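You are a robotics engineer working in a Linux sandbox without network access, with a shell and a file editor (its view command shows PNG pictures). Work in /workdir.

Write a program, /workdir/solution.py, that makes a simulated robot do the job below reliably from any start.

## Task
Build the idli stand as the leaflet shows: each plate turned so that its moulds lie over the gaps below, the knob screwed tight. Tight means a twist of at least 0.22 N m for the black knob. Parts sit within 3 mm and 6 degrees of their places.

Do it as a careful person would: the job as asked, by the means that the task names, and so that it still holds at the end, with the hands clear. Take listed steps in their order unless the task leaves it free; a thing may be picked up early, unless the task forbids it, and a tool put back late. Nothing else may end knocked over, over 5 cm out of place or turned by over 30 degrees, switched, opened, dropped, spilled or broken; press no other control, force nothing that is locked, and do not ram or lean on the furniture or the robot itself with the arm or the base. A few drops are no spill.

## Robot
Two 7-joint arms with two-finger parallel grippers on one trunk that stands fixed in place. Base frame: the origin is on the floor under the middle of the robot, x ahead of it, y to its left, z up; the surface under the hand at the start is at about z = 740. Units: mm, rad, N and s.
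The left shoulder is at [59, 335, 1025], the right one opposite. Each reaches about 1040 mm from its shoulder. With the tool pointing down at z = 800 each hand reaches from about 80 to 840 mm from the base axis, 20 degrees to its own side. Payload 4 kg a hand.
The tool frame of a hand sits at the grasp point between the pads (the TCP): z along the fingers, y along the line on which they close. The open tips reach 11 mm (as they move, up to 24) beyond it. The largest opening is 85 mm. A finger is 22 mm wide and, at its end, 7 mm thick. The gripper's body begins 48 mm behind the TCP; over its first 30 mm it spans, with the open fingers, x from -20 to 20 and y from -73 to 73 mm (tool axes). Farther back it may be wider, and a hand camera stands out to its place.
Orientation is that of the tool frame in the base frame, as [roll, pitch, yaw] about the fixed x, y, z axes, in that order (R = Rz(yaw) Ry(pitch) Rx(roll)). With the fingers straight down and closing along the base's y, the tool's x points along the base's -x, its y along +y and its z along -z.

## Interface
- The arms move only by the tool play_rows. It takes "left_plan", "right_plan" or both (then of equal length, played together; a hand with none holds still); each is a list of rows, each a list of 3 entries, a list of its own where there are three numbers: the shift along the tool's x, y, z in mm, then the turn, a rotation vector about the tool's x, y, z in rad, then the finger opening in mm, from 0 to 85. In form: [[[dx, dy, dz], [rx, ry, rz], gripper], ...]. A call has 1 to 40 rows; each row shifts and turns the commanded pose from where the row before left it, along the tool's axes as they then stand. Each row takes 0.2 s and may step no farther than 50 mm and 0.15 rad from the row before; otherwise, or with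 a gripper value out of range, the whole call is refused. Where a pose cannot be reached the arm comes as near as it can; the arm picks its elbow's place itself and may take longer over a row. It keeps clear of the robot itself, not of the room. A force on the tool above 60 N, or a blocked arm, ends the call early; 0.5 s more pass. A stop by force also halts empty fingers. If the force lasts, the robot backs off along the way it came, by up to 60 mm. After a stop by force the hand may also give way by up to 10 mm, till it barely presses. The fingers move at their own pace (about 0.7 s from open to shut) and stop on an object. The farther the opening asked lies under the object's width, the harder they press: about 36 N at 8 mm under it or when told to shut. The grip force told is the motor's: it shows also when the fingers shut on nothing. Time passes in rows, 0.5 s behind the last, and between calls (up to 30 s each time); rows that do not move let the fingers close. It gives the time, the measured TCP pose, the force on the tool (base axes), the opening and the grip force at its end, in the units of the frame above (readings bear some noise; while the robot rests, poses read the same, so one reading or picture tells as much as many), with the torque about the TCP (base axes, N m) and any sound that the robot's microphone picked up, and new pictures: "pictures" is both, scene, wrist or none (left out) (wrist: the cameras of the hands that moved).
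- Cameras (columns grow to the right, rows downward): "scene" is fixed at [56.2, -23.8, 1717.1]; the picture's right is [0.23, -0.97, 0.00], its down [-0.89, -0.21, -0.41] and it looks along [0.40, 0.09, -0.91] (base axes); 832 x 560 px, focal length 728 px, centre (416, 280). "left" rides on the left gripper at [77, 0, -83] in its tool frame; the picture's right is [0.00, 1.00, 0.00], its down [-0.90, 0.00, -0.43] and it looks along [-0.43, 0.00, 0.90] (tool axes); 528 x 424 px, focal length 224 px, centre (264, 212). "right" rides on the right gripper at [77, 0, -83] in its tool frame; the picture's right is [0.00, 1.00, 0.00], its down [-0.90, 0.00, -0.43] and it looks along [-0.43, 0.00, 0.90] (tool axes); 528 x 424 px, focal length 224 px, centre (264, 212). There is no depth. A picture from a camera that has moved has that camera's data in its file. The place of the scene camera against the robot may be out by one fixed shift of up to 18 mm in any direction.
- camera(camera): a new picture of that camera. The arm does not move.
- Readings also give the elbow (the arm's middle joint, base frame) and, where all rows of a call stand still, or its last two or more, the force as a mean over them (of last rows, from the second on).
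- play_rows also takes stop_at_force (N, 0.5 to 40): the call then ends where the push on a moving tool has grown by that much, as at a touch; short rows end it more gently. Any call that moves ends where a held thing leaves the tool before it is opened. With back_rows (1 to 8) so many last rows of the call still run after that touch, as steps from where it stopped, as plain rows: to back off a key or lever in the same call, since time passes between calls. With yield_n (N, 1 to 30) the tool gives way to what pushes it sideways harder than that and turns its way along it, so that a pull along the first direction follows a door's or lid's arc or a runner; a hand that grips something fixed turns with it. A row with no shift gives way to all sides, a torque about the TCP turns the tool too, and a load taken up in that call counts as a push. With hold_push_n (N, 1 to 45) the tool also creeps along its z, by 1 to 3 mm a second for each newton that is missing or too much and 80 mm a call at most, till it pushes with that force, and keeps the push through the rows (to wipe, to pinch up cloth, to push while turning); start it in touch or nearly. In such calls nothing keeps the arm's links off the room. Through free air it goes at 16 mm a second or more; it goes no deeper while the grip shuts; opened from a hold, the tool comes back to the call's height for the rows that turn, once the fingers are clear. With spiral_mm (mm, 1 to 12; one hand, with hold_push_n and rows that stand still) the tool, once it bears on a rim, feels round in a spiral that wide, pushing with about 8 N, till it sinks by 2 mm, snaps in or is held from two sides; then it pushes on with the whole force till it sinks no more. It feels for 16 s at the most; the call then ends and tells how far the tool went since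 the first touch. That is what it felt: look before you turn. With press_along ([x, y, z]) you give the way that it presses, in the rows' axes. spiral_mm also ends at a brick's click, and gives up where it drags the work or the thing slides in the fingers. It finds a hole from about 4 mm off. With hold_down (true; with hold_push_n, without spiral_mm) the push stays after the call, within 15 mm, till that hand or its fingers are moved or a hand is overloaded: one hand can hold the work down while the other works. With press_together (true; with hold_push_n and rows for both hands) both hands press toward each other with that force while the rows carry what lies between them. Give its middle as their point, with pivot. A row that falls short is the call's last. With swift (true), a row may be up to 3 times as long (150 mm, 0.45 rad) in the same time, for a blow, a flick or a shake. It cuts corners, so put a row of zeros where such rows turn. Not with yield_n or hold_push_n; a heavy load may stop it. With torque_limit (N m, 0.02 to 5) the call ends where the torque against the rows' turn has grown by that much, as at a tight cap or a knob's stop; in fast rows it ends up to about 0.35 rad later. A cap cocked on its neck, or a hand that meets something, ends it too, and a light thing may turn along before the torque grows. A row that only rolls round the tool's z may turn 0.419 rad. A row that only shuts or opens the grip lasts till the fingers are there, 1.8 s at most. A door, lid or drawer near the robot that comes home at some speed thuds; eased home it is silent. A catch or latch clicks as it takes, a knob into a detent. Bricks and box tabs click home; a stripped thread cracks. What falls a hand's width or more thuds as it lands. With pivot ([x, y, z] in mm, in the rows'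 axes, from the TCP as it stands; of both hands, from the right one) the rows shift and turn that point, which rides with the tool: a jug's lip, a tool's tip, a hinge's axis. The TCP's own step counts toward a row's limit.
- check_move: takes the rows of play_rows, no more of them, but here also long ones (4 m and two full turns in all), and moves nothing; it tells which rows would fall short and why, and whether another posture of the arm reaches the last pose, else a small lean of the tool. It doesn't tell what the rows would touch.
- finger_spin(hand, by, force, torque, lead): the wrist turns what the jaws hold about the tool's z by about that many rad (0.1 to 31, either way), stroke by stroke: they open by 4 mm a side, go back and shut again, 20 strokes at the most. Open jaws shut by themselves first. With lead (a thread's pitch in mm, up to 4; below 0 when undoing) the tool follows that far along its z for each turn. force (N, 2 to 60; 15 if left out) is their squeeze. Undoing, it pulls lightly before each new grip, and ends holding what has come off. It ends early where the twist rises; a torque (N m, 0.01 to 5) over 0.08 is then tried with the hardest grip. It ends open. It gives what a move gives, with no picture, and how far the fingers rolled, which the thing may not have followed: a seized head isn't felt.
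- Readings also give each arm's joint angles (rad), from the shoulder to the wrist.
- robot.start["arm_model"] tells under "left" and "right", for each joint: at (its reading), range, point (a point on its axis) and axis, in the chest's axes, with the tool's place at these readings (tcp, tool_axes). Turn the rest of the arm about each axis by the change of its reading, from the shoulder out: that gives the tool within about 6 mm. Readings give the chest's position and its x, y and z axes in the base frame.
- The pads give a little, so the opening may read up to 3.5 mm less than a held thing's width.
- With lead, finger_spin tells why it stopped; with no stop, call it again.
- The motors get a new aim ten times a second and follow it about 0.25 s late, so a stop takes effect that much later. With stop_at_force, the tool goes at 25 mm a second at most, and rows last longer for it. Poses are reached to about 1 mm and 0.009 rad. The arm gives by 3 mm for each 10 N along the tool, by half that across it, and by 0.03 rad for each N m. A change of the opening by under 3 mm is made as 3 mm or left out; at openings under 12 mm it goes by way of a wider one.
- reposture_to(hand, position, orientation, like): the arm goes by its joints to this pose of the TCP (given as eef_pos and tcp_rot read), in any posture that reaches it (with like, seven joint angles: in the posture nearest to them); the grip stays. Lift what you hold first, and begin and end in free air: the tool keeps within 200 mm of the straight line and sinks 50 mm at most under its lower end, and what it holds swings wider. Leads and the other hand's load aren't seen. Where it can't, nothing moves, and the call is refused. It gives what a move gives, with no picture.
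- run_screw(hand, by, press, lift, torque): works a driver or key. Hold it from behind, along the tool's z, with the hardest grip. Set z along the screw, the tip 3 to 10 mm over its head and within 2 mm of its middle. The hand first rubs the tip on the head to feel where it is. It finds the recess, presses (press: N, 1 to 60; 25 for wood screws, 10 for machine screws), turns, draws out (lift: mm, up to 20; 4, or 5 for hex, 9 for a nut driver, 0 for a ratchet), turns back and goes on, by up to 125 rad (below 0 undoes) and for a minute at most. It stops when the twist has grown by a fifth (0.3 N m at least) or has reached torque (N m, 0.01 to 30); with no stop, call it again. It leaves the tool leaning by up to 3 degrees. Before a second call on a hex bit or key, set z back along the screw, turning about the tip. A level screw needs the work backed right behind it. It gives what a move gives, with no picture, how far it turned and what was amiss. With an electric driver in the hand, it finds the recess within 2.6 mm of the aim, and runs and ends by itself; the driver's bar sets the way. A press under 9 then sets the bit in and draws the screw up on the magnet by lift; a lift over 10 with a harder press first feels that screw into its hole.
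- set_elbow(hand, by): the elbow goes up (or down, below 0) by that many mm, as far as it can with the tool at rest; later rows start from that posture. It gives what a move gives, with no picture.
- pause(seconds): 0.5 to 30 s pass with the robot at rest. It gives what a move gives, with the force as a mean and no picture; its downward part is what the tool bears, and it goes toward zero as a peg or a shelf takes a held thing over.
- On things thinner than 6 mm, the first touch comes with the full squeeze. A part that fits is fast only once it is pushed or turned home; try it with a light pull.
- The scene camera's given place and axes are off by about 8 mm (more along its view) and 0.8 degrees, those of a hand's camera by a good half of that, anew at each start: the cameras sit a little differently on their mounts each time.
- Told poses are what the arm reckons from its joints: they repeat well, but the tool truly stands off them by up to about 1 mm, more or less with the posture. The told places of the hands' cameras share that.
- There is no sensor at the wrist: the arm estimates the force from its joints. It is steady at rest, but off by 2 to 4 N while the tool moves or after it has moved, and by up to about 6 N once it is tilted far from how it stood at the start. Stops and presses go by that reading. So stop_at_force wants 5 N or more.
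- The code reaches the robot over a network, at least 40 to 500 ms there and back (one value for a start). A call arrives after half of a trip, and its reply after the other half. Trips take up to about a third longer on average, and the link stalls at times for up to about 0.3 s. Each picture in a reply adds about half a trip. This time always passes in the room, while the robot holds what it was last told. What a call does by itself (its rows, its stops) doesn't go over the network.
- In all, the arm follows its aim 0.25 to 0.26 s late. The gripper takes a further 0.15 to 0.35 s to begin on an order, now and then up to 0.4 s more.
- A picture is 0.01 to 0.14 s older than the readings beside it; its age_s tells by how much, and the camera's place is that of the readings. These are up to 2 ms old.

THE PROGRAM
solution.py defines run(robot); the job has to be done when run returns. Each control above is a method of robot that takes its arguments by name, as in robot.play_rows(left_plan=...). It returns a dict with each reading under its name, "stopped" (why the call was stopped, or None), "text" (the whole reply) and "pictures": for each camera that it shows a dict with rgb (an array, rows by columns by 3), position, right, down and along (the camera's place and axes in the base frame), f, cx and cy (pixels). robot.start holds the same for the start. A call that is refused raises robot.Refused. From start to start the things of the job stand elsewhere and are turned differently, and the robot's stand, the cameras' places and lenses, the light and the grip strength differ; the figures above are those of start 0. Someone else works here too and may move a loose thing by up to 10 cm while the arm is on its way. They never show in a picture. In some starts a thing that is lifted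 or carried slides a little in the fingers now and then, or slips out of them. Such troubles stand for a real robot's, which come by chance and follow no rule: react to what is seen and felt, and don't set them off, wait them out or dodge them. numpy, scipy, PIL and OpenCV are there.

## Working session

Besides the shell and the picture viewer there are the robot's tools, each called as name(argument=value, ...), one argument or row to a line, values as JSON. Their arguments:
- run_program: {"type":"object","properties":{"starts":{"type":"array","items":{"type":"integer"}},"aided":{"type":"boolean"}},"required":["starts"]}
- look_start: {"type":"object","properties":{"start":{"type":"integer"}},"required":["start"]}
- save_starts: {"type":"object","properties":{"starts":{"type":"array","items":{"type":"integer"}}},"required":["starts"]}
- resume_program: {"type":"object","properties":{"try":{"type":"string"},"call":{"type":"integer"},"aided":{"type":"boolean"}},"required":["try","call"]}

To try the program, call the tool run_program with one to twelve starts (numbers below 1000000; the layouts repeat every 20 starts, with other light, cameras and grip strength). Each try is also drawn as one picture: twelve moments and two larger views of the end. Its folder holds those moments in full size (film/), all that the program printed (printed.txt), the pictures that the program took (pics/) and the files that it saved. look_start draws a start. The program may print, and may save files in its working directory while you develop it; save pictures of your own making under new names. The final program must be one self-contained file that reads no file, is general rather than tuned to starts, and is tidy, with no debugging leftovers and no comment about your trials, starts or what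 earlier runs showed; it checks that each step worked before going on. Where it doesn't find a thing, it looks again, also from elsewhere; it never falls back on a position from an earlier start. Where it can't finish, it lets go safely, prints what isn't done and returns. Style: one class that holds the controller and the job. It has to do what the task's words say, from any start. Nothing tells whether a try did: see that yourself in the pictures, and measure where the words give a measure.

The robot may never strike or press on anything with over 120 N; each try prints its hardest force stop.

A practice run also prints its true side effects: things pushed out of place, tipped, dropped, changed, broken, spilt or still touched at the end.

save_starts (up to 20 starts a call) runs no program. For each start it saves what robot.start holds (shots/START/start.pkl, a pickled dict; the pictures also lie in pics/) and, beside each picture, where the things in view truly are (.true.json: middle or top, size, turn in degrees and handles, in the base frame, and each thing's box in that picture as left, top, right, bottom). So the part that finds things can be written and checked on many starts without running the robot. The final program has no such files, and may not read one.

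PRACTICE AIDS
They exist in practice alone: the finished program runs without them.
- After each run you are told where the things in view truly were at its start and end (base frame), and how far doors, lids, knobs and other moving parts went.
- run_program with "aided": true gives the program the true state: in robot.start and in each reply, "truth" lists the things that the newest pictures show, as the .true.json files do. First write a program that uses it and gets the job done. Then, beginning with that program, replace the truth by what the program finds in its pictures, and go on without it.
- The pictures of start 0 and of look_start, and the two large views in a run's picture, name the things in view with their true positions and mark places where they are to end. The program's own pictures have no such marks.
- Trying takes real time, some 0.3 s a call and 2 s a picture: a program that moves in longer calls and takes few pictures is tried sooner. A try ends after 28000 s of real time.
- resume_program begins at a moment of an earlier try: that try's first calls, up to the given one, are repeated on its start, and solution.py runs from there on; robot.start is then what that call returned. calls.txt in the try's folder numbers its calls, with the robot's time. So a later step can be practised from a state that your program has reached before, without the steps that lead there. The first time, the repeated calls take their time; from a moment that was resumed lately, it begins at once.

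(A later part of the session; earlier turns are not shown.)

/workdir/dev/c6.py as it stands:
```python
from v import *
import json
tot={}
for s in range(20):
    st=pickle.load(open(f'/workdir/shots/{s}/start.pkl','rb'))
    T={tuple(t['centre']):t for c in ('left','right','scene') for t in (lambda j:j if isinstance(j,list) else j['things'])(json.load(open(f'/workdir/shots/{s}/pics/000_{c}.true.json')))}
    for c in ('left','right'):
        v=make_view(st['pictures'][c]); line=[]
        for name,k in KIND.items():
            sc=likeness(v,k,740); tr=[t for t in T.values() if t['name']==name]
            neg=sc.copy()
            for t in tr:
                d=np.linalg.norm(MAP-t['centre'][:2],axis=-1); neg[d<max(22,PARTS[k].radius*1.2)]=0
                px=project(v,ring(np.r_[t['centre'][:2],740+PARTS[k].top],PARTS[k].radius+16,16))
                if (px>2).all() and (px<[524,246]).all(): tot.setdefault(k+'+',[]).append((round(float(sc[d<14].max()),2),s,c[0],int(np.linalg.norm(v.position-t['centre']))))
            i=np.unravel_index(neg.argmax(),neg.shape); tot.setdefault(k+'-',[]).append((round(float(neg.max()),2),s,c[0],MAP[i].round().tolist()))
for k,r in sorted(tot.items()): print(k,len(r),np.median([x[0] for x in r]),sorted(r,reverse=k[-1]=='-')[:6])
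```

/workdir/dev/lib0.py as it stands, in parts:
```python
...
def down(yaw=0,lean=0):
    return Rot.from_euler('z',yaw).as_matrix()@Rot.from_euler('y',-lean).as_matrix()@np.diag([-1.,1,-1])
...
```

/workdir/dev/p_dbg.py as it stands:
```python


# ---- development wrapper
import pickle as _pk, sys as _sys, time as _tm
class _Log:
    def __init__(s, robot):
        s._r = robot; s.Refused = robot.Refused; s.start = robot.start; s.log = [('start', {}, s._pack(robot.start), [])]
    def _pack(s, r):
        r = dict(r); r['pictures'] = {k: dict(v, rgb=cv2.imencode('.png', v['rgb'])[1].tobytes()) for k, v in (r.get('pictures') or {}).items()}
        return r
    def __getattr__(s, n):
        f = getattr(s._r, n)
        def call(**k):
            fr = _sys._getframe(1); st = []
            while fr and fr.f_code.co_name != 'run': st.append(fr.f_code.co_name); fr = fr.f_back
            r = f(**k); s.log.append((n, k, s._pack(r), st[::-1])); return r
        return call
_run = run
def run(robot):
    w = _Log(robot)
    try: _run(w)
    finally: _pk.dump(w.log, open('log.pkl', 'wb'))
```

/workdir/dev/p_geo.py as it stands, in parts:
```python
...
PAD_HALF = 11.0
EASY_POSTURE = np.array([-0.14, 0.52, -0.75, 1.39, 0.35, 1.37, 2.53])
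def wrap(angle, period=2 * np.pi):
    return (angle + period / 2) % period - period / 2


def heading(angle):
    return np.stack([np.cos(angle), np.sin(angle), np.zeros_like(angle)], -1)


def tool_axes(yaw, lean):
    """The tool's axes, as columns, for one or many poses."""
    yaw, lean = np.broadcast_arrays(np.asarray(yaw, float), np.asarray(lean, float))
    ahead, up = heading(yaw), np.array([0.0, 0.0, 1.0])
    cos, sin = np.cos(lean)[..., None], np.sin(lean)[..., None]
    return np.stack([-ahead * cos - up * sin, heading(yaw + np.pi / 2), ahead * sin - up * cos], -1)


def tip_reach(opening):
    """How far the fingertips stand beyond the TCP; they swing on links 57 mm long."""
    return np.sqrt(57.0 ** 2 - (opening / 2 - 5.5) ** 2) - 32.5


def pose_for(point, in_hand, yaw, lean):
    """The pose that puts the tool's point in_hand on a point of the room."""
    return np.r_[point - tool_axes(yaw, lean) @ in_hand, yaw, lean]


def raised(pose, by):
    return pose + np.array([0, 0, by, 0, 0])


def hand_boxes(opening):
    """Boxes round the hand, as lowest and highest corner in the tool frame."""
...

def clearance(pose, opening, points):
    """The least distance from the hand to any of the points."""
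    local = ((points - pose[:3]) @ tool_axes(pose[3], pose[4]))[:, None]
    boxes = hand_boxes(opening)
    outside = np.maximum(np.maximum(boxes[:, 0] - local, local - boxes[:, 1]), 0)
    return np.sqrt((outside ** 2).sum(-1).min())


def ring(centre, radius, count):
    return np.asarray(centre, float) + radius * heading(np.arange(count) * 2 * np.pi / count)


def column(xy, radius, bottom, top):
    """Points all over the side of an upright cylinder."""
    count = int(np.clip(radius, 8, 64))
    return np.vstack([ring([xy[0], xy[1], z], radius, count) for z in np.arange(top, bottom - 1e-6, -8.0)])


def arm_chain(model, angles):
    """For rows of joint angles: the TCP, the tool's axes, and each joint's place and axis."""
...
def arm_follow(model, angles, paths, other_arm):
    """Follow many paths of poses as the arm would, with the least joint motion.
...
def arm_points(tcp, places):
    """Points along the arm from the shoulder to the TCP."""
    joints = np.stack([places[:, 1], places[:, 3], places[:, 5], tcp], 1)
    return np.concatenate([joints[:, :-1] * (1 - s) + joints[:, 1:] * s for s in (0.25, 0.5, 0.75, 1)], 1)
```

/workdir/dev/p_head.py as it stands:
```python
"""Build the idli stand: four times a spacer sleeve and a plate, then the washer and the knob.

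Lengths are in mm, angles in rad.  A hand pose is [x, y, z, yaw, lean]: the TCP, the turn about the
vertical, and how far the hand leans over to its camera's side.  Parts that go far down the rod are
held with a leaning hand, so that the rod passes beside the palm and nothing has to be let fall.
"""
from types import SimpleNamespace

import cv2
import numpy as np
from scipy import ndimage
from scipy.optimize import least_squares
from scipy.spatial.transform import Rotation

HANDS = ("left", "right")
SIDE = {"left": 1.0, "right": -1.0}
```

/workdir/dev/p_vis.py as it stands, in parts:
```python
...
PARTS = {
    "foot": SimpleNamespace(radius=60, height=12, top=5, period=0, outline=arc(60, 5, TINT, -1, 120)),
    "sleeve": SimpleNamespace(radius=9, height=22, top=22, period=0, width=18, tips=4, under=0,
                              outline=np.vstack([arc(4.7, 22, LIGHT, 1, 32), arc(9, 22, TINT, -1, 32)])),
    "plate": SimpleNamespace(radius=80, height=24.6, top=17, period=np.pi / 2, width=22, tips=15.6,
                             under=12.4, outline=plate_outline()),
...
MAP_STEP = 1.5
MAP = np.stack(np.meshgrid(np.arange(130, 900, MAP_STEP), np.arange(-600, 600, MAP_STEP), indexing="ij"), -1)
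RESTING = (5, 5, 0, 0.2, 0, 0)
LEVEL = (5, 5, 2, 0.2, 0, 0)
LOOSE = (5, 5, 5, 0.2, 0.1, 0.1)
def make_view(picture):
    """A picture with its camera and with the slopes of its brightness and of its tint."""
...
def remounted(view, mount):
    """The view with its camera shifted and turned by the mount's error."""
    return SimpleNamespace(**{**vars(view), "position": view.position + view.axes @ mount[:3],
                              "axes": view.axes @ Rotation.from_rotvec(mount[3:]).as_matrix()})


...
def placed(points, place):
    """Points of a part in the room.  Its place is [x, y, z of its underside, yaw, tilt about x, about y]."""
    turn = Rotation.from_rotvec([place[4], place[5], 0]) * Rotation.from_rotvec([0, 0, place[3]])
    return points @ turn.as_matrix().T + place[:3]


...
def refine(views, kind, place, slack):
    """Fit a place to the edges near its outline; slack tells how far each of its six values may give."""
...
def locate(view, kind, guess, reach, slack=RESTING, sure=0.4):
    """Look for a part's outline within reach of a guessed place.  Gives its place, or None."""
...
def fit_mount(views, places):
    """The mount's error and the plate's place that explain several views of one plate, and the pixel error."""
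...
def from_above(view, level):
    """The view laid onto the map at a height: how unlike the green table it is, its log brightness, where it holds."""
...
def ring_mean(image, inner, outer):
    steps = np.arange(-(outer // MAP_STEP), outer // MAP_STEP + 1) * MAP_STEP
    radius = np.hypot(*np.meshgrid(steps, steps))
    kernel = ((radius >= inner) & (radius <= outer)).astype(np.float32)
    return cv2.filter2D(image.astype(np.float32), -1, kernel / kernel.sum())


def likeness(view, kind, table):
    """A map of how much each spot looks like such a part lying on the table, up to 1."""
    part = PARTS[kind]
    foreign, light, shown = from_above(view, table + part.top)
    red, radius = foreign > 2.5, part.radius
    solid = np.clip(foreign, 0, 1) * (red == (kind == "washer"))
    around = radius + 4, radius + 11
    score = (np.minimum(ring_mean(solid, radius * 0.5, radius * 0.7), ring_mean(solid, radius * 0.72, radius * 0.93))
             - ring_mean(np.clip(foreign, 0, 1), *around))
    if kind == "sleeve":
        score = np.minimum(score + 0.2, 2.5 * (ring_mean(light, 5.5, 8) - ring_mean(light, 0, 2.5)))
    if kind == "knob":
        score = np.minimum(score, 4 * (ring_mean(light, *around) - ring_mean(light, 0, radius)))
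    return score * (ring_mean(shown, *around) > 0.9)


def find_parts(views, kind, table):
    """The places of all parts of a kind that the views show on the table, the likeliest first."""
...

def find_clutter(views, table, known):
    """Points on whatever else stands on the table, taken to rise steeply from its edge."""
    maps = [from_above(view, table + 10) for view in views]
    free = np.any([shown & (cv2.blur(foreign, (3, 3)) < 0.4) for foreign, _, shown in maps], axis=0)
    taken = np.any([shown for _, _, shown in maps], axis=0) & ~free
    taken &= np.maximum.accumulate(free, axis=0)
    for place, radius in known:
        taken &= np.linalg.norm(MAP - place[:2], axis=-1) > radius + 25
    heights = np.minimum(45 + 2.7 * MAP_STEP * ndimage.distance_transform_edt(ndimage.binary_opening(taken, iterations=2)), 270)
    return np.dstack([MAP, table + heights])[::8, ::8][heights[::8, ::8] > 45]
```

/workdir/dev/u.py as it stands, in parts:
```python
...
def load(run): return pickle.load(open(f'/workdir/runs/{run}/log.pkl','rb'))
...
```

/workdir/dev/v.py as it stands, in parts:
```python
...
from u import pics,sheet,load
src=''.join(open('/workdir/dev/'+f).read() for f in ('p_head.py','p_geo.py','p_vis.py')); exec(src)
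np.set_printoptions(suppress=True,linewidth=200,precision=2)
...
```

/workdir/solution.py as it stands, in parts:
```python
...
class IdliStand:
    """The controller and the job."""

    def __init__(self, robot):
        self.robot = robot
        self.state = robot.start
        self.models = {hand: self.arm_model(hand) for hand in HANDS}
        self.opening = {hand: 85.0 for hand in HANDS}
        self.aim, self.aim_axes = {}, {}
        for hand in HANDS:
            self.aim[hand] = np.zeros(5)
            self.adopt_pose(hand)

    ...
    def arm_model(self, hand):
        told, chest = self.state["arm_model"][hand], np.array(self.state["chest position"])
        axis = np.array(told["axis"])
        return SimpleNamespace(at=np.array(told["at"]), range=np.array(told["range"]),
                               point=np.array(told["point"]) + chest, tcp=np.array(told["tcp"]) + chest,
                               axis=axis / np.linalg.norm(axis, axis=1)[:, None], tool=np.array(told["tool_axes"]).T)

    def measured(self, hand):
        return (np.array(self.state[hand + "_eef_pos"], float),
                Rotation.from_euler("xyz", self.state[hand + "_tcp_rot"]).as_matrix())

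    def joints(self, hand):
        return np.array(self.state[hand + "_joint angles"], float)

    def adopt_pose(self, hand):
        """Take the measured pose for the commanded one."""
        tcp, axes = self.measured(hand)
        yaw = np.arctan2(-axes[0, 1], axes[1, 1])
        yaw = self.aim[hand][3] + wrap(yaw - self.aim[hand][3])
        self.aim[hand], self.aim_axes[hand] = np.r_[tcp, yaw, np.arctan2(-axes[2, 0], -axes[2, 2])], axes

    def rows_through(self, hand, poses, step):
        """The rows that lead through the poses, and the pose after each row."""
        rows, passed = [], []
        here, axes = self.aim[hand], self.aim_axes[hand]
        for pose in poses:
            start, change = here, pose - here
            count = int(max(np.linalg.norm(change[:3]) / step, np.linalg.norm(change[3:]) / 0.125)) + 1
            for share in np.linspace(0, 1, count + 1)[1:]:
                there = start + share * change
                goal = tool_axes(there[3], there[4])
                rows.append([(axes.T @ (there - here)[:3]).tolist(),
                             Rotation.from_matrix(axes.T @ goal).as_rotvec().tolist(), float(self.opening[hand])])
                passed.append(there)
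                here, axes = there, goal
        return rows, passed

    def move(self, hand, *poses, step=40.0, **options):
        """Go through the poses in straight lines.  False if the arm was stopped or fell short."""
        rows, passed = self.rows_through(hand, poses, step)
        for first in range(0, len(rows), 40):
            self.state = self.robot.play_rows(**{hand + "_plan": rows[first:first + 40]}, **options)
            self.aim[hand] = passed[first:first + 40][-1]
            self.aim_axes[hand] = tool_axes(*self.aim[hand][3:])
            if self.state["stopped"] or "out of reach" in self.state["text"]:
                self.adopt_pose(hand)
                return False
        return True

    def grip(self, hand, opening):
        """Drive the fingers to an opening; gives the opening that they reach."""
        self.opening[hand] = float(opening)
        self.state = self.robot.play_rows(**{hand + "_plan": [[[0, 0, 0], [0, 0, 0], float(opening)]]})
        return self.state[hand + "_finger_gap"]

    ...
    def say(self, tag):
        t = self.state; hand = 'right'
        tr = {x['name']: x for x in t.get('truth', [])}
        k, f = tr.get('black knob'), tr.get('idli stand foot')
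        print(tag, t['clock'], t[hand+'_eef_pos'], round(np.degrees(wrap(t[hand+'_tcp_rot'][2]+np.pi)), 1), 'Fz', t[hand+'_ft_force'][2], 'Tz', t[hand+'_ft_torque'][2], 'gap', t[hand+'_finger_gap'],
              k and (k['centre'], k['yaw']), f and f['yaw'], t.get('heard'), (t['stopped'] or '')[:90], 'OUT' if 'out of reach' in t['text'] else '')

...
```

```bash
cd /workdir/dev; python - <<'EOF'
s=open('p_vis.py').read()
s=s.replace("- ring_mean(np.clip(foreign, 0, 1), *around))","- ring_mean(np.clip(2 * foreign - 0.3, 0, 1), *around))")
s=s.replace("    return score * (ring_mean(shown, *around) > 0.9)","    return score * (ring_mean(shown, *around) > 0.9)")
a=s.index('def find_clutter(')
s=s[:a]+'''def map_table(views, table, known):
    """How far each spot is from all that is not bare table, and points on the things that are not known.

    These are taken to rise steeply from their edges, as a leaflet does.
    """
    maps = [from_above(view, table + 10) for view in views]
    bare = np.any([shown & (cv2.blur(foreign, (3, 3)) < 0.4) for foreign, _, shown in maps], axis=0)
    other = np.maximum.accumulate(bare, axis=0) & ~bare
    for place, radius in known:
        other &= np.linalg.norm(MAP - place[:2], axis=-1) > radius + 25
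    inside = MAP_STEP * ndimage.distance_transform_edt(ndimage.binary_opening(other, iterations=2))
    tops = np.dstack([MAP, table + np.minimum(45 + 2.7 * inside, 270)])
    return MAP_STEP * ndimage.distance_transform_edt(bare), tops[::8, ::8][inside[::8, ::8] > 0]
'''
open('p_vis.py','w').write(s)
s=open('p_geo.py').read()
a=s.index('def clearance('); b=s.index('def ring(')
s=s[:a]+'''def clearance(pose, opening, points):
    """The least distance from the hand to any of the points, up to 30."""
    local = (points - pose[:3]) @ tool_axes(pose[3], pose[4])
    local = local[(np.abs(local - [22, 0, -150]) < [107, 102, 210]).all(1), None]
    boxes = hand_boxes(opening)
    outside = np.maximum(np.maximum(boxes[:, 0] - local, local - boxes[:, 1]), 0)
    return np.sqrt((outside ** 2).sum(-1).min(initial=900))


'''+s[b:]
open('p_geo.py','w').write(s)
EOF
cat > p_job.py <<'EOF'


def holding_point(kind, lean):
    """Where the middle of a held part's underside lies in the tool frame."""
    part, ahead = PARTS[kind], 4.0 if lean else PAD_HALF
    return np.array([PAD_HALF, 0, tip_reach(part.width)]) + tool_axes(0, lean).T @ [ahead, 0, -part.tips]


def flat_yaw(kind, place, yaw):
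    """The yaw nearest to the given one at which the fingers meet two flats of a plate's hub or of the knob."""
    if not PARTS[kind].period:
        return yaw
    return yaw + wrap(place[3] + PARTS[kind].period / 2 - np.pi / 8 - yaw, np.pi / 4)


class IdliStand:
    """The controller and the job."""

    def __init__(self, robot):
        self.robot = robot
        self.state = robot.start
        self.models = {hand: self.arm_model(hand) for hand in HANDS}
        self.opening = {hand: 85.0 for hand in HANDS}
        self.aim = {hand: np.zeros(5) for hand in HANDS}
        self.aim_axes, self.parked_arm = {}, {}
        for hand in HANDS:
            self.adopt_pose(hand)
        self.mount = {hand: np.zeros(6) for hand in HANDS}
        self.working = None  # the hand that is not parked
        self.table = 740.0
        self.loose, self.room, self.clutter = {}, None, None
        self.to_do = list(STEPS)
        self.top = None  # the place of the foot, later of the uppermost plate
        self.seat = PARTS["foot"].height  # the height over the table that the next part comes to rest on
        self.held = None

    # ------------------------------------------------------------------------------------ motion

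    def arm_model(self, hand):
        told, chest = self.state["arm_model"][hand], np.array(self.state["chest position"])
        axis = np.array(told["axis"])
        return SimpleNamespace(at=np.array(told["at"]), range=np.array(told["range"]),
                               point=np.array(told["point"]) + chest, tcp=np.array(told["tcp"]) + chest,
                               axis=axis / np.linalg.norm(axis, axis=1)[:, None], tool=np.array(told["tool_axes"]).T)

    def measured(self, hand):
        return (np.array(self.state[hand + "_eef_pos"], float),
                Rotation.from_euler("xyz", self.state[hand + "_tcp_rot"]).as_matrix())

    def point_of(self, hand, in_hand):
        tcp, axes = self.measured(hand)
        return tcp + axes @ in_hand

    def joints(self, hand):
        return np.array(self.state[hand + "_joint angles"], float)

    def adopt_pose(self, hand):
        """Take the measured pose for the commanded one."""
        tcp, axes = self.measured(hand)
        yaw = np.arctan2(-axes[0, 1], axes[1, 1])
        yaw = self.aim[hand][3] + wrap(yaw - self.aim[hand][3])
        self.aim[hand], self.aim_axes[hand] = np.r_[tcp, yaw, np.arctan2(-axes[2, 0], -axes[2, 2])], axes

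    def rows_through(self, hand, poses, step):
        """The rows that lead through the poses, and the pose after each row."""
        rows, passed = [], []
        here, axes = self.aim[hand], self.aim_axes[hand]
        for pose in poses:
            start, change = here, pose - here
            count = int(max(np.linalg.norm(change[:3]) / step, np.linalg.norm(change[3:]) / 0.125)) + 1
            for share in np.linspace(0, 1, count + 1)[1:]:
                there = start + share * change
                goal = tool_axes(there[3], there[4])
                rows.append([(axes.T @ (there - here)[:3]).tolist(),
                             Rotation.from_matrix(axes.T @ goal).as_rotvec().tolist(), float(self.opening[hand])])
                passed.append(there)
                here, axes = there, goal
        return rows, passed

    def move(self, hand, *poses, step=40.0, **options):
        """Go through the poses in straight lines.  False if the arm was stopped or fell short."""
        rows, passed = self.rows_through(hand, poses, step)
        for first in range(0, len(rows), 40):
            self.state = self.robot.play_rows(**{hand + "_plan": rows[first:first + 40]}, **options)
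            self.aim[hand] = passed[first:first + 40][-1]
            self.aim_axes[hand] = tool_axes(*self.aim[hand][3:])
            if self.state["stopped"] or "out of reach" in self.state["text"]:
                self.adopt_pose(hand)
                return False
        return True

    def shift_by(self, hand, shift, **options):
        return self.move(hand, self.aim[hand] + np.r_[shift, 0, 0], **options)

    def bring(self, hand, in_hand, point, **options):
        """Bring a point of the tool to a point nearby, and work off what the arm lags."""
        for _ in range(4):
            miss = point - self.point_of(hand, in_hand)
            if np.abs(miss).max() < 0.4:
                break
            if not self.shift_by(hand, miss, **options):
                return False
        return True

    def rise(self, hand):
        """Go straight up till the hand, and what it holds, is above the rod."""
        short = self.table + TRAVEL - self.aim[hand][2]
        return short < 5 or self.shift_by(hand, [0, 0, short], step=25)

    def travel(self, hand, pose):
        """Go to a pose by way of the free air above the rod."""
        above = raised(pose, max(self.table + TRAVEL - pose[2], 0))
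        return self.rise(hand) and self.move(hand, above, pose)

    def grip(self, hand, opening):
        self.opening[hand] = float(opening)
        self.state = self.robot.play_rows(**{hand + "_plan": [[[0, 0, 0], [0, 0, 0], float(opening)]]})

    def holds(self, hand, kind):
        return -4 < self.state[hand + "_finger_gap"] - PARTS[kind].width < 4

    def park(self, hand):
        """Take the hand out of the way, and give its arm an easy posture there."""
        pose = PARKED * [1, SIDE[hand], 1, SIDE[hand], 1]
        self.rise(hand)
        self.opening[hand] = 85.0
        self.move(hand, pose)
        orientation = Rotation.from_matrix(tool_axes(*pose[3:])).as_euler("xyz")
        self.state = self.robot.reposture_to(hand=hand, position=pose[:3].tolist(), orientation=orientation.tolist(),
                                             like=EASY_POSTURE.tolist())
        self.aim[hand] = pose
        self.adopt_pose(hand)
        tcp, _, places, _ = arm_chain(self.models[hand], self.joints(hand)[None])
        self.parked_arm[hand] = arm_points(tcp, places)[0]
        self.working = None

    def use(self, hand):
        if self.working not in (None, hand):
            self.park(self.working)
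        self.working = hand

    def strains(self, hand, paths):
        paths = np.array([[self.aim[hand], *path] for path in paths])
        return arm_follow(self.models[hand], self.joints(hand), paths, self.parked_arm[HANDS[hand == "left"]])[1]

    # ----------------------------------------------------------------------------------- looking

    def picture(self, hand):
        return make_view(self.robot.camera(camera=hand)["pictures"][hand])

    def look(self, hand):
        self.state = self.robot.pause(seconds=0.5)
        return remounted(self.picture(hand), self.mount[hand])

    def top_kind(self):
        return "foot" if self.to_do.count("plate") == STEPS.count("plate") else "plate"

    def see_stand(self, view):
        """Measure where the stand is, by its foot or its uppermost plate."""
        for reach in (8, 120):
            seen = locate(view, self.top_kind(), self.top, reach, LEVEL if self.top_kind() == "plate" else RESTING)
            if seen is not None:
                self.top = np.r_[seen[:2], self.top[2], seen[3:]]
                return True
        return False

    def read_table(self, views):
        """Find the stand, the parts that are still to go on, and the other things.  True if none is missing."""
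        if self.top_kind() == "foot":
            stands = find_parts(views, "foot", self.table)
            self.top = stands[0] if stands else None
        else:
            stands = any(self.see_stand(view) for view in views)
        if not stands:
            return False
        for kind in set(STEPS):
            apart = PARTS[kind].radius + PARTS[self.top_kind()].radius - 15
            found = find_parts(views, kind, self.table) if kind in self.to_do else []
            found = [place for place in found if np.linalg.norm((place - self.top)[:2]) > apart]
            self.loose[kind] = found[:self.to_do.count(kind)]
        known = [(place, PARTS[kind].radius) for kind, places in self.loose.items() for place in places]
        self.room, self.clutter = map_table(views, self.table, known + [(self.top, 120)])
        return all(len(places) == self.to_do.count(kind) for kind, places in self.loose.items())

    def survey(self):
        """Look over the table with both hands, from further places as long as something is missing."""
        views = []
        for spots in SURVEY_SPOTS:
            for hand in sorted(HANDS, key=lambda name: name != self.working):
                self.use(hand)
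                self.opening[hand] = 85.0
                for x, y in spots:
                    self.travel(hand, np.array([x, SIDE[hand] * y, self.table + 310, 0, 0]))
                    views.append(self.look(hand))
            if self.read_table(views):
                return
        if self.top is None or not self.loose.get(self.to_do[0]):
            raise RuntimeError("the %s is nowhere to be seen" % (self.to_do[0] if self.loose else "foot"))

    def calibrate(self, hand):
        """Find how the hand's camera sits on its mount, from several views of a plate.  Gives the table's height."""
        for _ in range(3):
            things = self.obstacles()
            tours = [[pose_for(place[:3] + [0, 0, height], [0, 0, 20], SIDE[hand] * yaw, lean)
                      for yaw, lean, height in CALIBRATION_VIEWS] for place in self.loose["plate"]]
            tours = [[pose if clearance(pose, 85, things) > 20 else raised(pose, 100) for pose in tour]
                     for tour in tours]
            best = int(self.strains(hand, tours).argmin())
            self.use(hand)
            self.opening[hand] = 85.0
            self.travel(hand, tours[best][0])
            views, places, guess = [], [], self.loose["plate"][best]
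            for pose in tours[best]:
                self.move(hand, pose)
                view = self.look(hand)
                seen = locate(view, "plate", guess, 20, LOOSE)
                if seen is not None:
                    guess = np.r_[guess[:3], seen[3], 0, 0]
                    views.append(view)
                    places.append(seen)
            if len(views) >= len(CALIBRATION_VIEWS) - 1:
                mount, place, error = fit_mount(views, places)
                if error < 0.45:
                    self.mount[hand] = mount
                    return place[2]
            self.survey()
        raise RuntimeError("the %s camera could not be calibrated" % hand)

    # ---------------------------------------------------------------------------------- planning

    def obstacles(self, but=None):
        """Points on all that the hand must not touch."""
        points = [self.clutter, column(self.top, 4, self.table, self.table + ROD)]
        part = PARTS[self.top_kind()]
        points.append(column(self.top, part.radius, self.table, self.top[2] + part.top + 1))
        for kind, places in self.loose.items():
            points += [column(place, PARTS[kind].radius, self.table, self.table + PARTS[kind].top + 3)
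                       for place in places if place is not but]
        return np.vstack(points)

    def plan(self, kind, places, goals):
        """The easiest way to take one of the parts to one of the goals; None if there is none.

        A goal is a point for the part's underside, and the yaw that a plate must have there or None.
        """
        part, best = PARTS[kind], None
        opening = part.width + OPEN_BY
        for hand in HANDS:
            options = []
            for place in places:
                things = self.obstacles(but=place)
                for lean in LEANS:
                    hold = holding_point(kind, lean)

                    def free(point, yaw):
                        pose = pose_for(point, hold, yaw, lean)
                        return min(clearance(raised(pose, up), opening, things) for up in (0, 35, 80, 140))

                    ends = {}
                    for yaw in np.unique(flat_yaw(kind, place, SIDE[hand] * GRASP_YAWS).round(6)):
                        room = free(place[:3], yaw)
                        for index, (point, turned) in enumerate(goals if room > 5 else []):
                            yaws = SIDE[hand] * PLACE_YAWS
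                            if turned is not None:
                                yaws = np.unique((yaws + wrap(yaw + turned - place[3] - yaws, part.period)).round(3))
                            for end in yaws:
                                if (index, end) not in ends:
                                    ends[index, end] = free(point, end)
                                if ends[index, end] > 5:
                                    options.append(SimpleNamespace(
                                        hand=hand, kind=kind, place=place, lean=lean, hold=hold, yaw=yaw, end=end,
                                        point=point, cost=0.5 * lean + 0.05 * abs(end - yaw) + 2.5 / room
                                        + 0.1 * (hand != self.working)
                                        + min(np.linalg.norm((place - self.top)[:2]) - part.radius, 130) / 40))
            if options:
                strains = self.strains(hand, [self.path(option) for option in options])
                for option, strain in zip(options, strains):
                    option.cost += 2 * strain ** 2
                    option.strain = strain
                    if strain < 1 and (best is None or option.cost < best.cost):
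                        best = option
        return best

    def path(self, plan):
        grasp = pose_for(plan.place[:3], plan.hold, plan.yaw, plan.lean)
        end = pose_for(plan.point, plan.hold, plan.end, plan.lean)
        over_grasp, over_end = (raised(pose, self.table + TRAVEL - pose[2]) for pose in (grasp, end))
        return [over_grasp, grasp, over_grasp, over_end, end]

    def seat_for(self, kind):
        """The goal on the rod for the next part."""
        level = self.table + self.seat - PARTS[kind].under + (THREAD if kind == "knob" else 0)
        turned = self.top[3] + np.pi / 4 if kind == self.top_kind() else None
        return np.r_[self.top[:2], level], turned

    def free_spots(self, kind):
        """A few places on the bare table, clear of the stand, that both arms reach well."""
        spots, room = MAP[::10, ::10].reshape(-1, 2), self.room[::10, ::10].ravel()
        room = np.minimum(room, np.linalg.norm(spots - self.top[:2], axis=1) - 105)
        for other, places in self.loose.items():
            for place in places:
                room = np.minimum(room, np.linalg.norm(spots - place[:2], axis=1) - PARTS[other].radius)
        costs = np.linalg.norm(spots - [430, 0], axis=1) + 12 * np.maximum(PARTS[kind].radius + 40 - room, 0)
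        goals = []
        for _ in range(3):
            spot = spots[costs.argmin()]
            if room[costs.argmin()] > PARTS[kind].radius + 10:
                goals.append((np.r_[spot, self.table], None))
            costs[np.linalg.norm(spots - spot, axis=1) < 60] = np.inf
        return goals

    # ---------------------------------------------------------------------------------- handling

    def pick(self, plan):
        """Take the part, looking at it on the way down.  False if it is not there, moves or is missed."""
        hand, kind, part = plan.hand, plan.kind, PARTS[plan.kind]
        self.use(hand)
        self.opening[hand] = part.width + OPEN_BY
        place, views = plan.place, []
        for height in (110, part.height - part.tips + 10, 0):
            pose = raised(pose_for(place[:3], plan.hold, flat_yaw(kind, place, plan.yaw), plan.lean), height)
            if not views:
                arrived = self.travel(hand, pose)
            elif height:
                arrived = self.move(hand, pose, step=25)
            else:
                arrived = (self.bring(hand, plan.hold, place[:3] + [0, 0, 4], step=5, stop_at_force=7)
                           and self.bring(hand, plan.hold, place[:3], step=2, stop_at_force=7))
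            views.append(self.look(hand))
            seen = locate(views[-1], kind, place, 10, sure=0.3)
            if not arrived or seen is None or (len(views) > 1 and np.linalg.norm((seen - place)[:2]) > 4):
                return False
            place = refine(views, kind, seen, LEVEL if len(views) > 1 else RESTING)
        self.grip(hand, 0)
        seen = locate(self.look(hand), kind, place, 4, sure=0.25)
        if seen is None or not self.holds(hand, kind):
            self.grip(hand, part.width + OPEN_BY)
            return False
        self.loose[kind] = [other for other in self.loose[kind] if other is not plan.place]
        self.held = SimpleNamespace(hand=hand, kind=kind, origin=seen, origin_pose=self.aim[hand], lean=plan.lean)
        self.note_hold(seen)
        return True

    def note_hold(self, place):
        """Keep where the held part is against the tool."""
        tcp, axes = self.measured(self.held.hand)
        self.held.point = axes.T @ (place[:3] - tcp)
        self.held.axes = axes.T @ placed(np.eye(3), np.r_[0, 0, 0, place[3:]]).T

    def held_place(self):
        tcp, axes = self.measured(self.held.hand)
        turn = axes @ self.held.axes
        return np.r_[tcp + axes @ self.held.point, np.arctan2(turn[1, 0], turn[0, 0]), -turn[1, 2], turn[0, 2]]

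    def check_hold(self, view):
        """Whether the part still sits well in the fingers.  A plate's place in them is measured anew."""
        kind, expected = self.held.kind, self.held_place()
        seen = locate(view, kind, expected, 8, LOOSE if kind == "plate" else RESTING, sure=0.25)
        print("hold", kind, None if seen is None else (seen - expected).round(2))
        if seen is None or not self.holds(self.held.hand, kind):
            return False
        if kind == "plate":
            self.note_hold(seen)
            return np.linalg.norm(seen[4:]) < 0.06
        return np.linalg.norm((seen - expected)[:2]) < 3

    def lower(self, level, step):
        """Lower the held part's underside to a level.  False if it meets something on the way."""
        drop = self.held_place()[2] - level
        return drop <= 0 or self.shift_by(self.held.hand, [0, 0, -drop], step=step, stop_at_force=6)

    def let_go(self):
        self.grip(self.held.hand, PARTS[self.held.kind].width + OPEN_BY)
        hand, self.held = self.held.hand, None
        self.rise(hand)

    def put_down(self, point, yaw):
        """Set the held part on the table."""
        held = self.held
        if self.holds(held.hand, held.kind):
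            self.travel(held.hand, pose_for(point + [0, 0, 40], held.point, yaw, held.lean))
            if self.lower(self.table + 5, 5):
                self.lower(self.table - 9, 1)
            self.loose[held.kind].append(np.r_[point[:2], self.table, self.held_place()[3], 0, 0])
        self.let_go()

    def put_back(self):
        self.put_down(self.held.origin[:3], self.held.origin_pose[3])

    def move_aside(self, kind, places):
        """Bring one of the parts to a free place where it is easy to take."""
        plan = self.plan(kind, places, self.free_spots(kind))
        if plan is None:
            raise RuntimeError("no hand can get at the " + kind)
        if not self.pick(plan):
            return False
        self.put_down(plan.point, plan.end)
        return True

    def thread(self, plan):
        """Lead the held part over the rod and down to its seat.  False if it does not get there."""
        hand, kind, held = plan.hand, plan.kind, self.held
        tip = self.table + ROD - PARTS[kind].under
        self.travel(hand, pose_for(np.r_[self.top[:2], tip + 28], held.point, plan.end, plan.lean))
        view = self.look(hand)
        if not self.check_hold(view) or not (kind == "plate" or self.see_stand(view)):
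            return False
        seat, turned = self.seat_for(kind)
        yaw = self.aim[hand][3]
        if turned is not None:
            yaw += wrap(turned - self.held_place()[3], np.pi / 2)
        self.move(hand, pose_for(np.r_[seat[:2], tip + 12], held.point, yaw, plan.lean))
        for ahead, aside in PECKS:
            over = np.r_[seat[:2], tip + 4] + ahead * heading(yaw) + aside * heading(yaw + np.pi / 2)
            self.bring(hand, held.point, over, step=5)
            if self.lower(max(tip - 20, seat[2] + 5), 2):
                for _ in range(3):
                    if self.lower(seat[2] + 5, 5):
                        break
                touched = not self.lower(seat[2] - 10, 1)
            else:
                touched = True
            height = self.held_place()[2] - seat[2]
            print("thread", kind, ahead, aside, touched, height.round(1))
            if not self.holds(hand, kind) or not touched or height < -4:
                return False
            if height < 2.3:
                return True
            self.shift_by(hand, [0, 0, tip + 4 - self.held_place()[2]], step=8)
        return False

    def add(self, kind):
        """Put the next part on the stand."""
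        for _ in range(TRIES):
            if not self.loose[kind]:
                self.survey()
            plan = self.plan(kind, self.loose[kind], [self.seat_for(kind)])
            if plan is None and self.working:
                self.park(self.working)
                continue
            if plan is None:
                if not self.move_aside(kind, self.loose[kind]):
                    self.survey()
                continue
            print("plan", kind, plan.hand, plan.place[:2].round(), plan.lean, round(plan.yaw, 2), round(plan.end, 2), round(plan.strain, 2))
            self.use(plan.hand)
            if kind == "plate":
                self.travel(plan.hand, self.path(plan)[3])
            if (kind != "plate" or self.see_stand(self.look(plan.hand))) and self.pick(plan):
                if self.thread(plan):
                    return self.release_on_rod(plan)
                self.put_back()
            self.survey()
        raise RuntimeError("the %s did not go onto the rod" % kind)

    def release_on_rod(self, plan):
        kind, part = plan.kind, PARTS[plan.kind]
        (seat, turned), place = self.seat_for(kind), self.held_place()
        self.let_go()
        self.to_do.pop(0)
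        if kind != "knob":
            self.seat += part.height - part.under
        if kind == "plate":
            self.top = np.r_[seat, place[3], 0, 0]
            if not self.see_stand(self.look(plan.hand)):
                raise RuntimeError("the plate is not seen on the stand")
            print("turned", None if turned is None else np.degrees(wrap(self.top[3] - turned, np.pi / 2)))

    def make_room(self):
        """Move away the small parts that would be hard to take beside the plates."""
        for _ in range(TRIES):
            crowded = [(kind, place) for kind, places in self.loose.items() for place in places if kind != "plate"
                       and np.linalg.norm((place - self.top)[:2]) < PARTS["plate"].radius + PARTS[kind].radius + 25]
            if not crowded:
                return
            if not self.move_aside(crowded[0][0], [crowded[0][1]]):
                self.survey()

    def screw_knob(self):
        """Screw the knob down stroke by stroke, pushing so that the stand does not turn along."""
        hold, opening = holding_point("knob", 0), PARTS["knob"].width + OPEN_BY
        options = []
        for hand in HANDS:
            point = self.seat_for("knob")[0]
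            yaws = SIDE[hand] * np.arange(0.4, 2.4, 0.2) + STROKE / 2
            paths = [[pose_for(point + [0, 0, up], hold, yaw - turn, 0) for up, turn in ((60, 0), (0, 0), (0, STROKE))]
                     for yaw in yaws]
            options += zip(self.strains(hand, paths) + 0.1 * (hand != self.working), [hand] * len(yaws), yaws)
        _, hand, yaw = min(options)
        print("screw", min(options))
        self.use(hand)
        self.opening[hand] = opening
        knob = np.r_[point, 0, 0, 0]
        self.travel(hand, pose_for(point + [0, 0, 50], hold, yaw, 0))
        seen = locate(self.look(hand), "knob", knob, 5, sure=0.25)
        print("knob", seen)
        yaw = yaw if seen is None else flat_yaw("knob", seen, yaw)
        push = 3.0
        for stroke in range(24):
            level = self.table + self.seat + max(THREAD - stroke * STROKE / (2 * np.pi), 0)
            self.move(hand, pose_for(np.r_[self.top[:2], level], hold, yaw, 0))
            self.see_stand(self.look(hand))
            point = np.r_[self.top[:2], level]
            self.bring(hand, hold, point)
            self.grip(hand, 0)
            if not self.holds(hand, "knob"):
                raise RuntimeError("the knob is not on the rod")
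            self.shift_by(hand, [0, 0, -push], step=3)
            stopped = not self.move(hand, self.aim[hand] - [0, 0, 0, STROKE, 0], torque_limit=TIGHT)
            force, twist = self.state[hand + "_ft_force"][2], self.state[hand + "_ft_torque"][2]
            self.shift_by(hand, [0, 0, 0 if stopped else push], step=4)
            self.grip(hand, opening)
            print("stroke", stroke, stopped, force, twist, self.state[hand + "_ft_torque"][2], self.top.round(2))
            if stopped:
                return
            push = 3.0 if stroke < 2 else 10.0
        raise RuntimeError("the knob did not get tight")

    # --------------------------------------------------------------------------------------- job

    def build(self):
        for hand in HANDS:
            self.park(hand)
        self.survey()
        self.table = np.mean([self.calibrate(hand) for hand in HANDS[::-1]])
        print("table", self.table, self.mount)
        self.survey()
        while self.to_do:
            self.add(self.to_do[0])
            if len(self.to_do) == len(STEPS) - 1:
                self.make_room()
        self.screw_knob()

    def run(self):
        try:
            self.build()
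            print("The idli stand is built and its knob is tight.")
        except (RuntimeError, self.robot.Refused) as trouble:
            print("Not finished: %s.  Still to do: %s." % (trouble, ", ".join(self.to_do + ["tighten the knob"])))
            if self.held:
                self.put_back()
        if self.working:
            self.park(self.working)


def run(robot):
    IdliStand(robot).run()
EOF
cat > p_const.py <<'EOF'

STEPS = ("sleeve", "plate") * 4 + ("washer", "knob")
ROD = 167.0  # the rod's tip over the table
THREAD = 7.0  # how far the knob stands over its seat when its thread begins to bite
TIGHT = 0.4  # the twist, in N m, at which tightening ends
STROKE = np.pi
TRIES = 8

TRAVEL = 232.0  # the TCP's height over the table on the way from place to place
OPEN_BY = 16.0
PARKED = np.array([330.0, 520.0, 1080.0, 0.3, 0.0])  # this and the yaws below: for the left hand
LEANS = (0.0, 0.35, 0.5, 0.61)
GRASP_YAWS = np.arange(-1.0, 2.7, 0.26)
PLACE_YAWS = np.array([0.0, 0.6, 1.2, 1.8])
SURVEY_SPOTS = (((370, 170), (560, 170)), ((470, 320), (320, 60), (600, 60)))
CALIBRATION_VIEWS = ((0.0, 0.0, 190), (-0.3, 0.45, 110), (0.6, -0.15, 110), (1.2, 0.55, 130), (2.0, 0.1, 100),
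                     (0.9, 0.3, 180))  # yaw, lean, height
PECKS = ((0, 0), (1.5, 0), (-1.5, 0), (0, 1.5), (0, -1.5), (3, 0), (-3, 0), (2, 2), (-2, -2), (2, -2), (-2, 2))
EOF
cat > mk.sh <<'EOF'
cd /workdir/dev; cat p_head.py p_const.py p_geo.py p_vis.py p_job.py > final.py; cat final.py p_dbg.py > ../solution.py; python -m py_compile ../solution.py && wc -l final.py
EOF
sh mk.sh; python c6.py | cut -c1-220
cat > sim.py <<'EOF'
# offline check of the planner on the 20 layouts, with true places
import pickle,json,sys,time
exec(open('/workdir/dev/final.py').read())
np.set_printoptions(suppress=True,linewidth=200,precision=2)
KIND={'spacer sleeve':'sleeve','idli plate':'plate','red washer':'washer','black knob':'knob','idli stand foot':'foot'}
class R: pass
def nearest(model,pose,like):
    q=like.copy()
    for it in range(60):
        tcp,tool,places,axes=arm_chain(model,q[None]); goal=tool_axes(pose[3],pose[4])
        miss=np.r_[(pose[:3]-tcp[0])/300,np.cross(tool[0],goal,axis=0).sum(1)/2]
        J=np.concatenate([np.cross(axes[0],tcp[0]-places[0])/300,axes[0]],1).T; Ji=np.linalg.pinv(J)
        q=q+0.5*(Ji@miss+(np.eye(7)-Ji@J)@(like-q))
    return q
def layout(s):
    T={tuple(t['centre']):t for c in ('left','right','scene') for t in (lambda j:j if isinstance(j,list) else j['things'])(json.load(open(f'/workdir/shots/{s}/pics/000_{c}.true.json')))}
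    return list(T.values())
def setup(s):
    r=R(); r.start=dict(pickle.load(open(f'/workdir/shots/{s}/start.pkl','rb'))); J=IdliStand(r); T=layout(s)
    def park(h):
        pose=PARKED*[1,SIDE[h],1,SIDE[h],1]; q=nearest(J.models[h],pose,EASY_POSTURE); J.state[h+'_joint angles']=q; J.aim[h]=pose
        tcp,_,pl,_=arm_chain(J.models[h],q[None]); J.parked_arm[h]=arm_points(tcp,pl)[0]; J.working=None
    J.park=park; park('left'); park('right')
    for t in T:
        if t['name'] in KIND: J.loose.setdefault(KIND[t['name']],[]).append(np.r_[t['centre'][:2],740,np.radians(t['yaw']),0,0])
    J.top=J.loose.pop('foot')[0]
    V=[make_view(r.start['pictures'][h]) for h in HANDS]
    L=[t for t in T if t['name']=='leaflet']; lx=min(t['centre'][0] for t in L)-100
    J.clutter=np.array([[lx+d,y,740+min(45+2.7*d,270)] for d in range(0,150,12) for y in range(-500,500,12)],float)
    J.room=np.full(MAP.shape[:2],100.); J.room[(MAP[...,0]<240)|(MAP[...,0]>lx-50)]=0
    return J
def follow(J,h,path):
    q,st=arm_follow(J.models[h],J.joints(h),np.array([[J.aim[h],*path]]),J.parked_arm[HANDS[h=='left']]); J.state[h+'_joint angles']=q[0]; J.aim[h]=path[-1]; return st[0]
if __name__=='__main__':
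  for s in map(int,sys.argv[1:]) if sys.argv[1:] else range(20):
    J=setup(s); out=[]; t0=time.time()
    cal=[]
    for h in HANDS:
        tours=[[pose_for(p[:3]+[0,0,ht],[0,0,20],SIDE[h]*y,l) for y,l,ht in CALIBRATION_VIEWS] for p in J.loose['plate']]
        cal.append(J.strains(h,tours).min()); cal.append(J.strains(h,[[np.array([x,SIDE[h]*y,1050,0,0]) for sp in SURVEY_SPOTS for x,y in sp]])[0])
    def do(p):
        J.use(p.hand); P=J.path(p); follow(J,p.hand,P+[P[3]]); J.loose[p.kind]=[o for o in J.loose[p.kind] if o is not p.place]
    def aside(kind,places):
        p=J.plan(kind,places,J.free_spots(kind))
        if p is None: out.append('NOASIDE'); return False
        do(p); J.loose[kind].append(np.r_[p.point,p.place[3]+p.end-p.yaw,0,0]); out.append(f'[aside {kind[0]} {p.strain:.1f}]'); return True
    J.move_aside=aside; J.survey=lambda:None
    while J.to_do:
        kind=J.to_do[0]
        if not J.loose.get(kind): out.append('miss'); break
        p=J.plan(kind,J.loose[kind],[J.seat_for(kind)])
        if p is None and J.working: J.park(J.working); out.append('park'); continue
        if p is None:
            if len(out)<20 and aside(kind,J.loose[kind]): continue
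            break
        seat,turned=J.seat_for(kind); do(p); out.append(f'{kind[0]}{p.hand[0].upper()}{p.lean:.1f}/{p.strain:.1f}')
        J.to_do.pop(0)
        if kind!='knob': J.seat+=PARTS[kind].height-PARTS[kind].under
        if kind=='plate': J.top=np.r_[seat,p.place[3]+p.end-p.yaw,0,0]
        if len(J.to_do)==9: J.make_room()
    hold=holding_point('knob',0); o=[]
    for h in HANDS:
        pt=J.seat_for('knob')[0]; yaws=SIDE[h]*np.arange(.4,2.4,.2)+STROKE/2
        o.append(J.strains(h,[[pose_for(pt+[0,0,up],hold,y-t,0) for up,t in ((60,0),(0,0),(0,STROKE))] for y in yaws]).min())
    print(s,J.top[:2],np.round(cal,1),' '.join(out),np.round(o,1),round(time.time()-t0))
EOF
python sim.py
```

```text
923 final.py
foot+ 34 0.905 [(0.83, 18, 'r', 374), (0.84, 5, 'r', 400), (0.84, 6, 'r', 361), (0.84, 15, 'l', 447), (0.85, 3, 'r', 419), (0.86, 5, 'l', 355)]
foot- 40 0.37 [(0.43, 9, 'r', [478.0, -440.0]), (0.43, 4, 'r', [476.0, -444.0]), (0.42, 19, 'r', [478.0, -459.0]), (0.42, 12, 'r', [475.0, -538.0]), (0.41, 10, 'r', [318.0, -402.0]), (0.4, 17, 'r', [355.0, -532.0])]
knob+ 17 0.76 [(0.52, 11, 'r', 462), (0.56, 10, 'r', 488), (0.65, 11, 'l', 497), (0.69, 2, 'l', 433), (0.71, 18, 'r', 402), (0.73, 17, 'l', 505)]
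knob- 40 0.4 [(0.48, 10, 'l', [460.0, 598.0]), (0.48, 1, 'r', [644.0, -600.0]), (0.48, 0, 'l', [462.0, 486.0]), (0.45, 5, 'l', [462.0, 484.0]), (0.45, 3, 'l', [510.0, 598.0]), (0.44, 9, 'l', [462.0, 480.0])]
plate+ 32 0.9 [(0.75, 4, 'l', 572), (0.8, 19, 'r', 545), (0.84, 17, 'r', 451), (0.85, 10, 'r', 432), (0.86, 4, 'l', 454), (0.86, 7, 'r', 367)]
plate- 40 0.35 [(0.4, 18, 'r', [436.0, -410.0]), (0.39, 15, 'r', [504.0, -501.0]), (0.39, 10, 'r', [336.0, -363.0]), (0.39, 8, 'r', [430.0, -471.0]), (0.38, 19, 'r', [457.0, -465.0]), (0.38, 11, 'r', [421.0, -464.0])]
sleeve+ 94 1.065 [(0.77, 10, 'r', 523), (0.77, 14, 'r', 520), (0.78, 7, 'r', 502), (0.78, 19, 'l', 513), (0.79, 16, 'l', 550), (0.79, 17, 'r', 439)]
sleeve- 40 0.6 [(0.65, 13, 'r', [502.0, -534.0]), (0.65, 1, 'r', [496.0, -532.0]), (0.63, 10, 'r', [282.0, -428.0]), (0.63, 7, 'r', [511.0, -528.0]), (0.63, 0, 'r', [504.0, -526.0]), (0.62, 18, 'r', [380.0, -474.0])]
washer+ 24 0.975 [(0.88, 7, 'l', 474), (0.89, 15, 'l', 467), (0.92, 17, 'r', 445), (0.93, 6, 'r', 372), (0.93, 8, 'l', 496), (0.93, 11, 'r', 502)]
washer- 40 0.0 [(0.09, 10, 'r', [310.0, 120.0]), (0.08, 12, 'l', [348.0, 10.0]), (0.07, 3, 'r', [354.0, 116.0]), (0.06, 4, 'l', [241.0, 14.0]), (0.05, 13, 'r', [571.0, -52.0]), (0.04, 2, 'l', [433.0, 72.0])]
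0 [509. -12.] [2.1 2.1 2.1 2.1] NOASIDE [1.7 1.9] 5
1 [416.  -2.] [2.1 2.1 2.1 2.1] NOASIDE [1.8 2. ] 5Traceback (most recent call last):
  File "/workdir/dev/sim.py", line 36, in <module>
    J=setup(s); out=[]; t0=time.time()
  File "/workdir/dev/sim.py", line 28, in setup
    L=[t for t in T if t['name']=='leaflet']; lx=min(t['centre'][0] for t in L)-100
                                                 ~~~^^^^^^^^^^^^^^^^^^^^^^^^^^^
ValueError: min() iterable argument is empty
```

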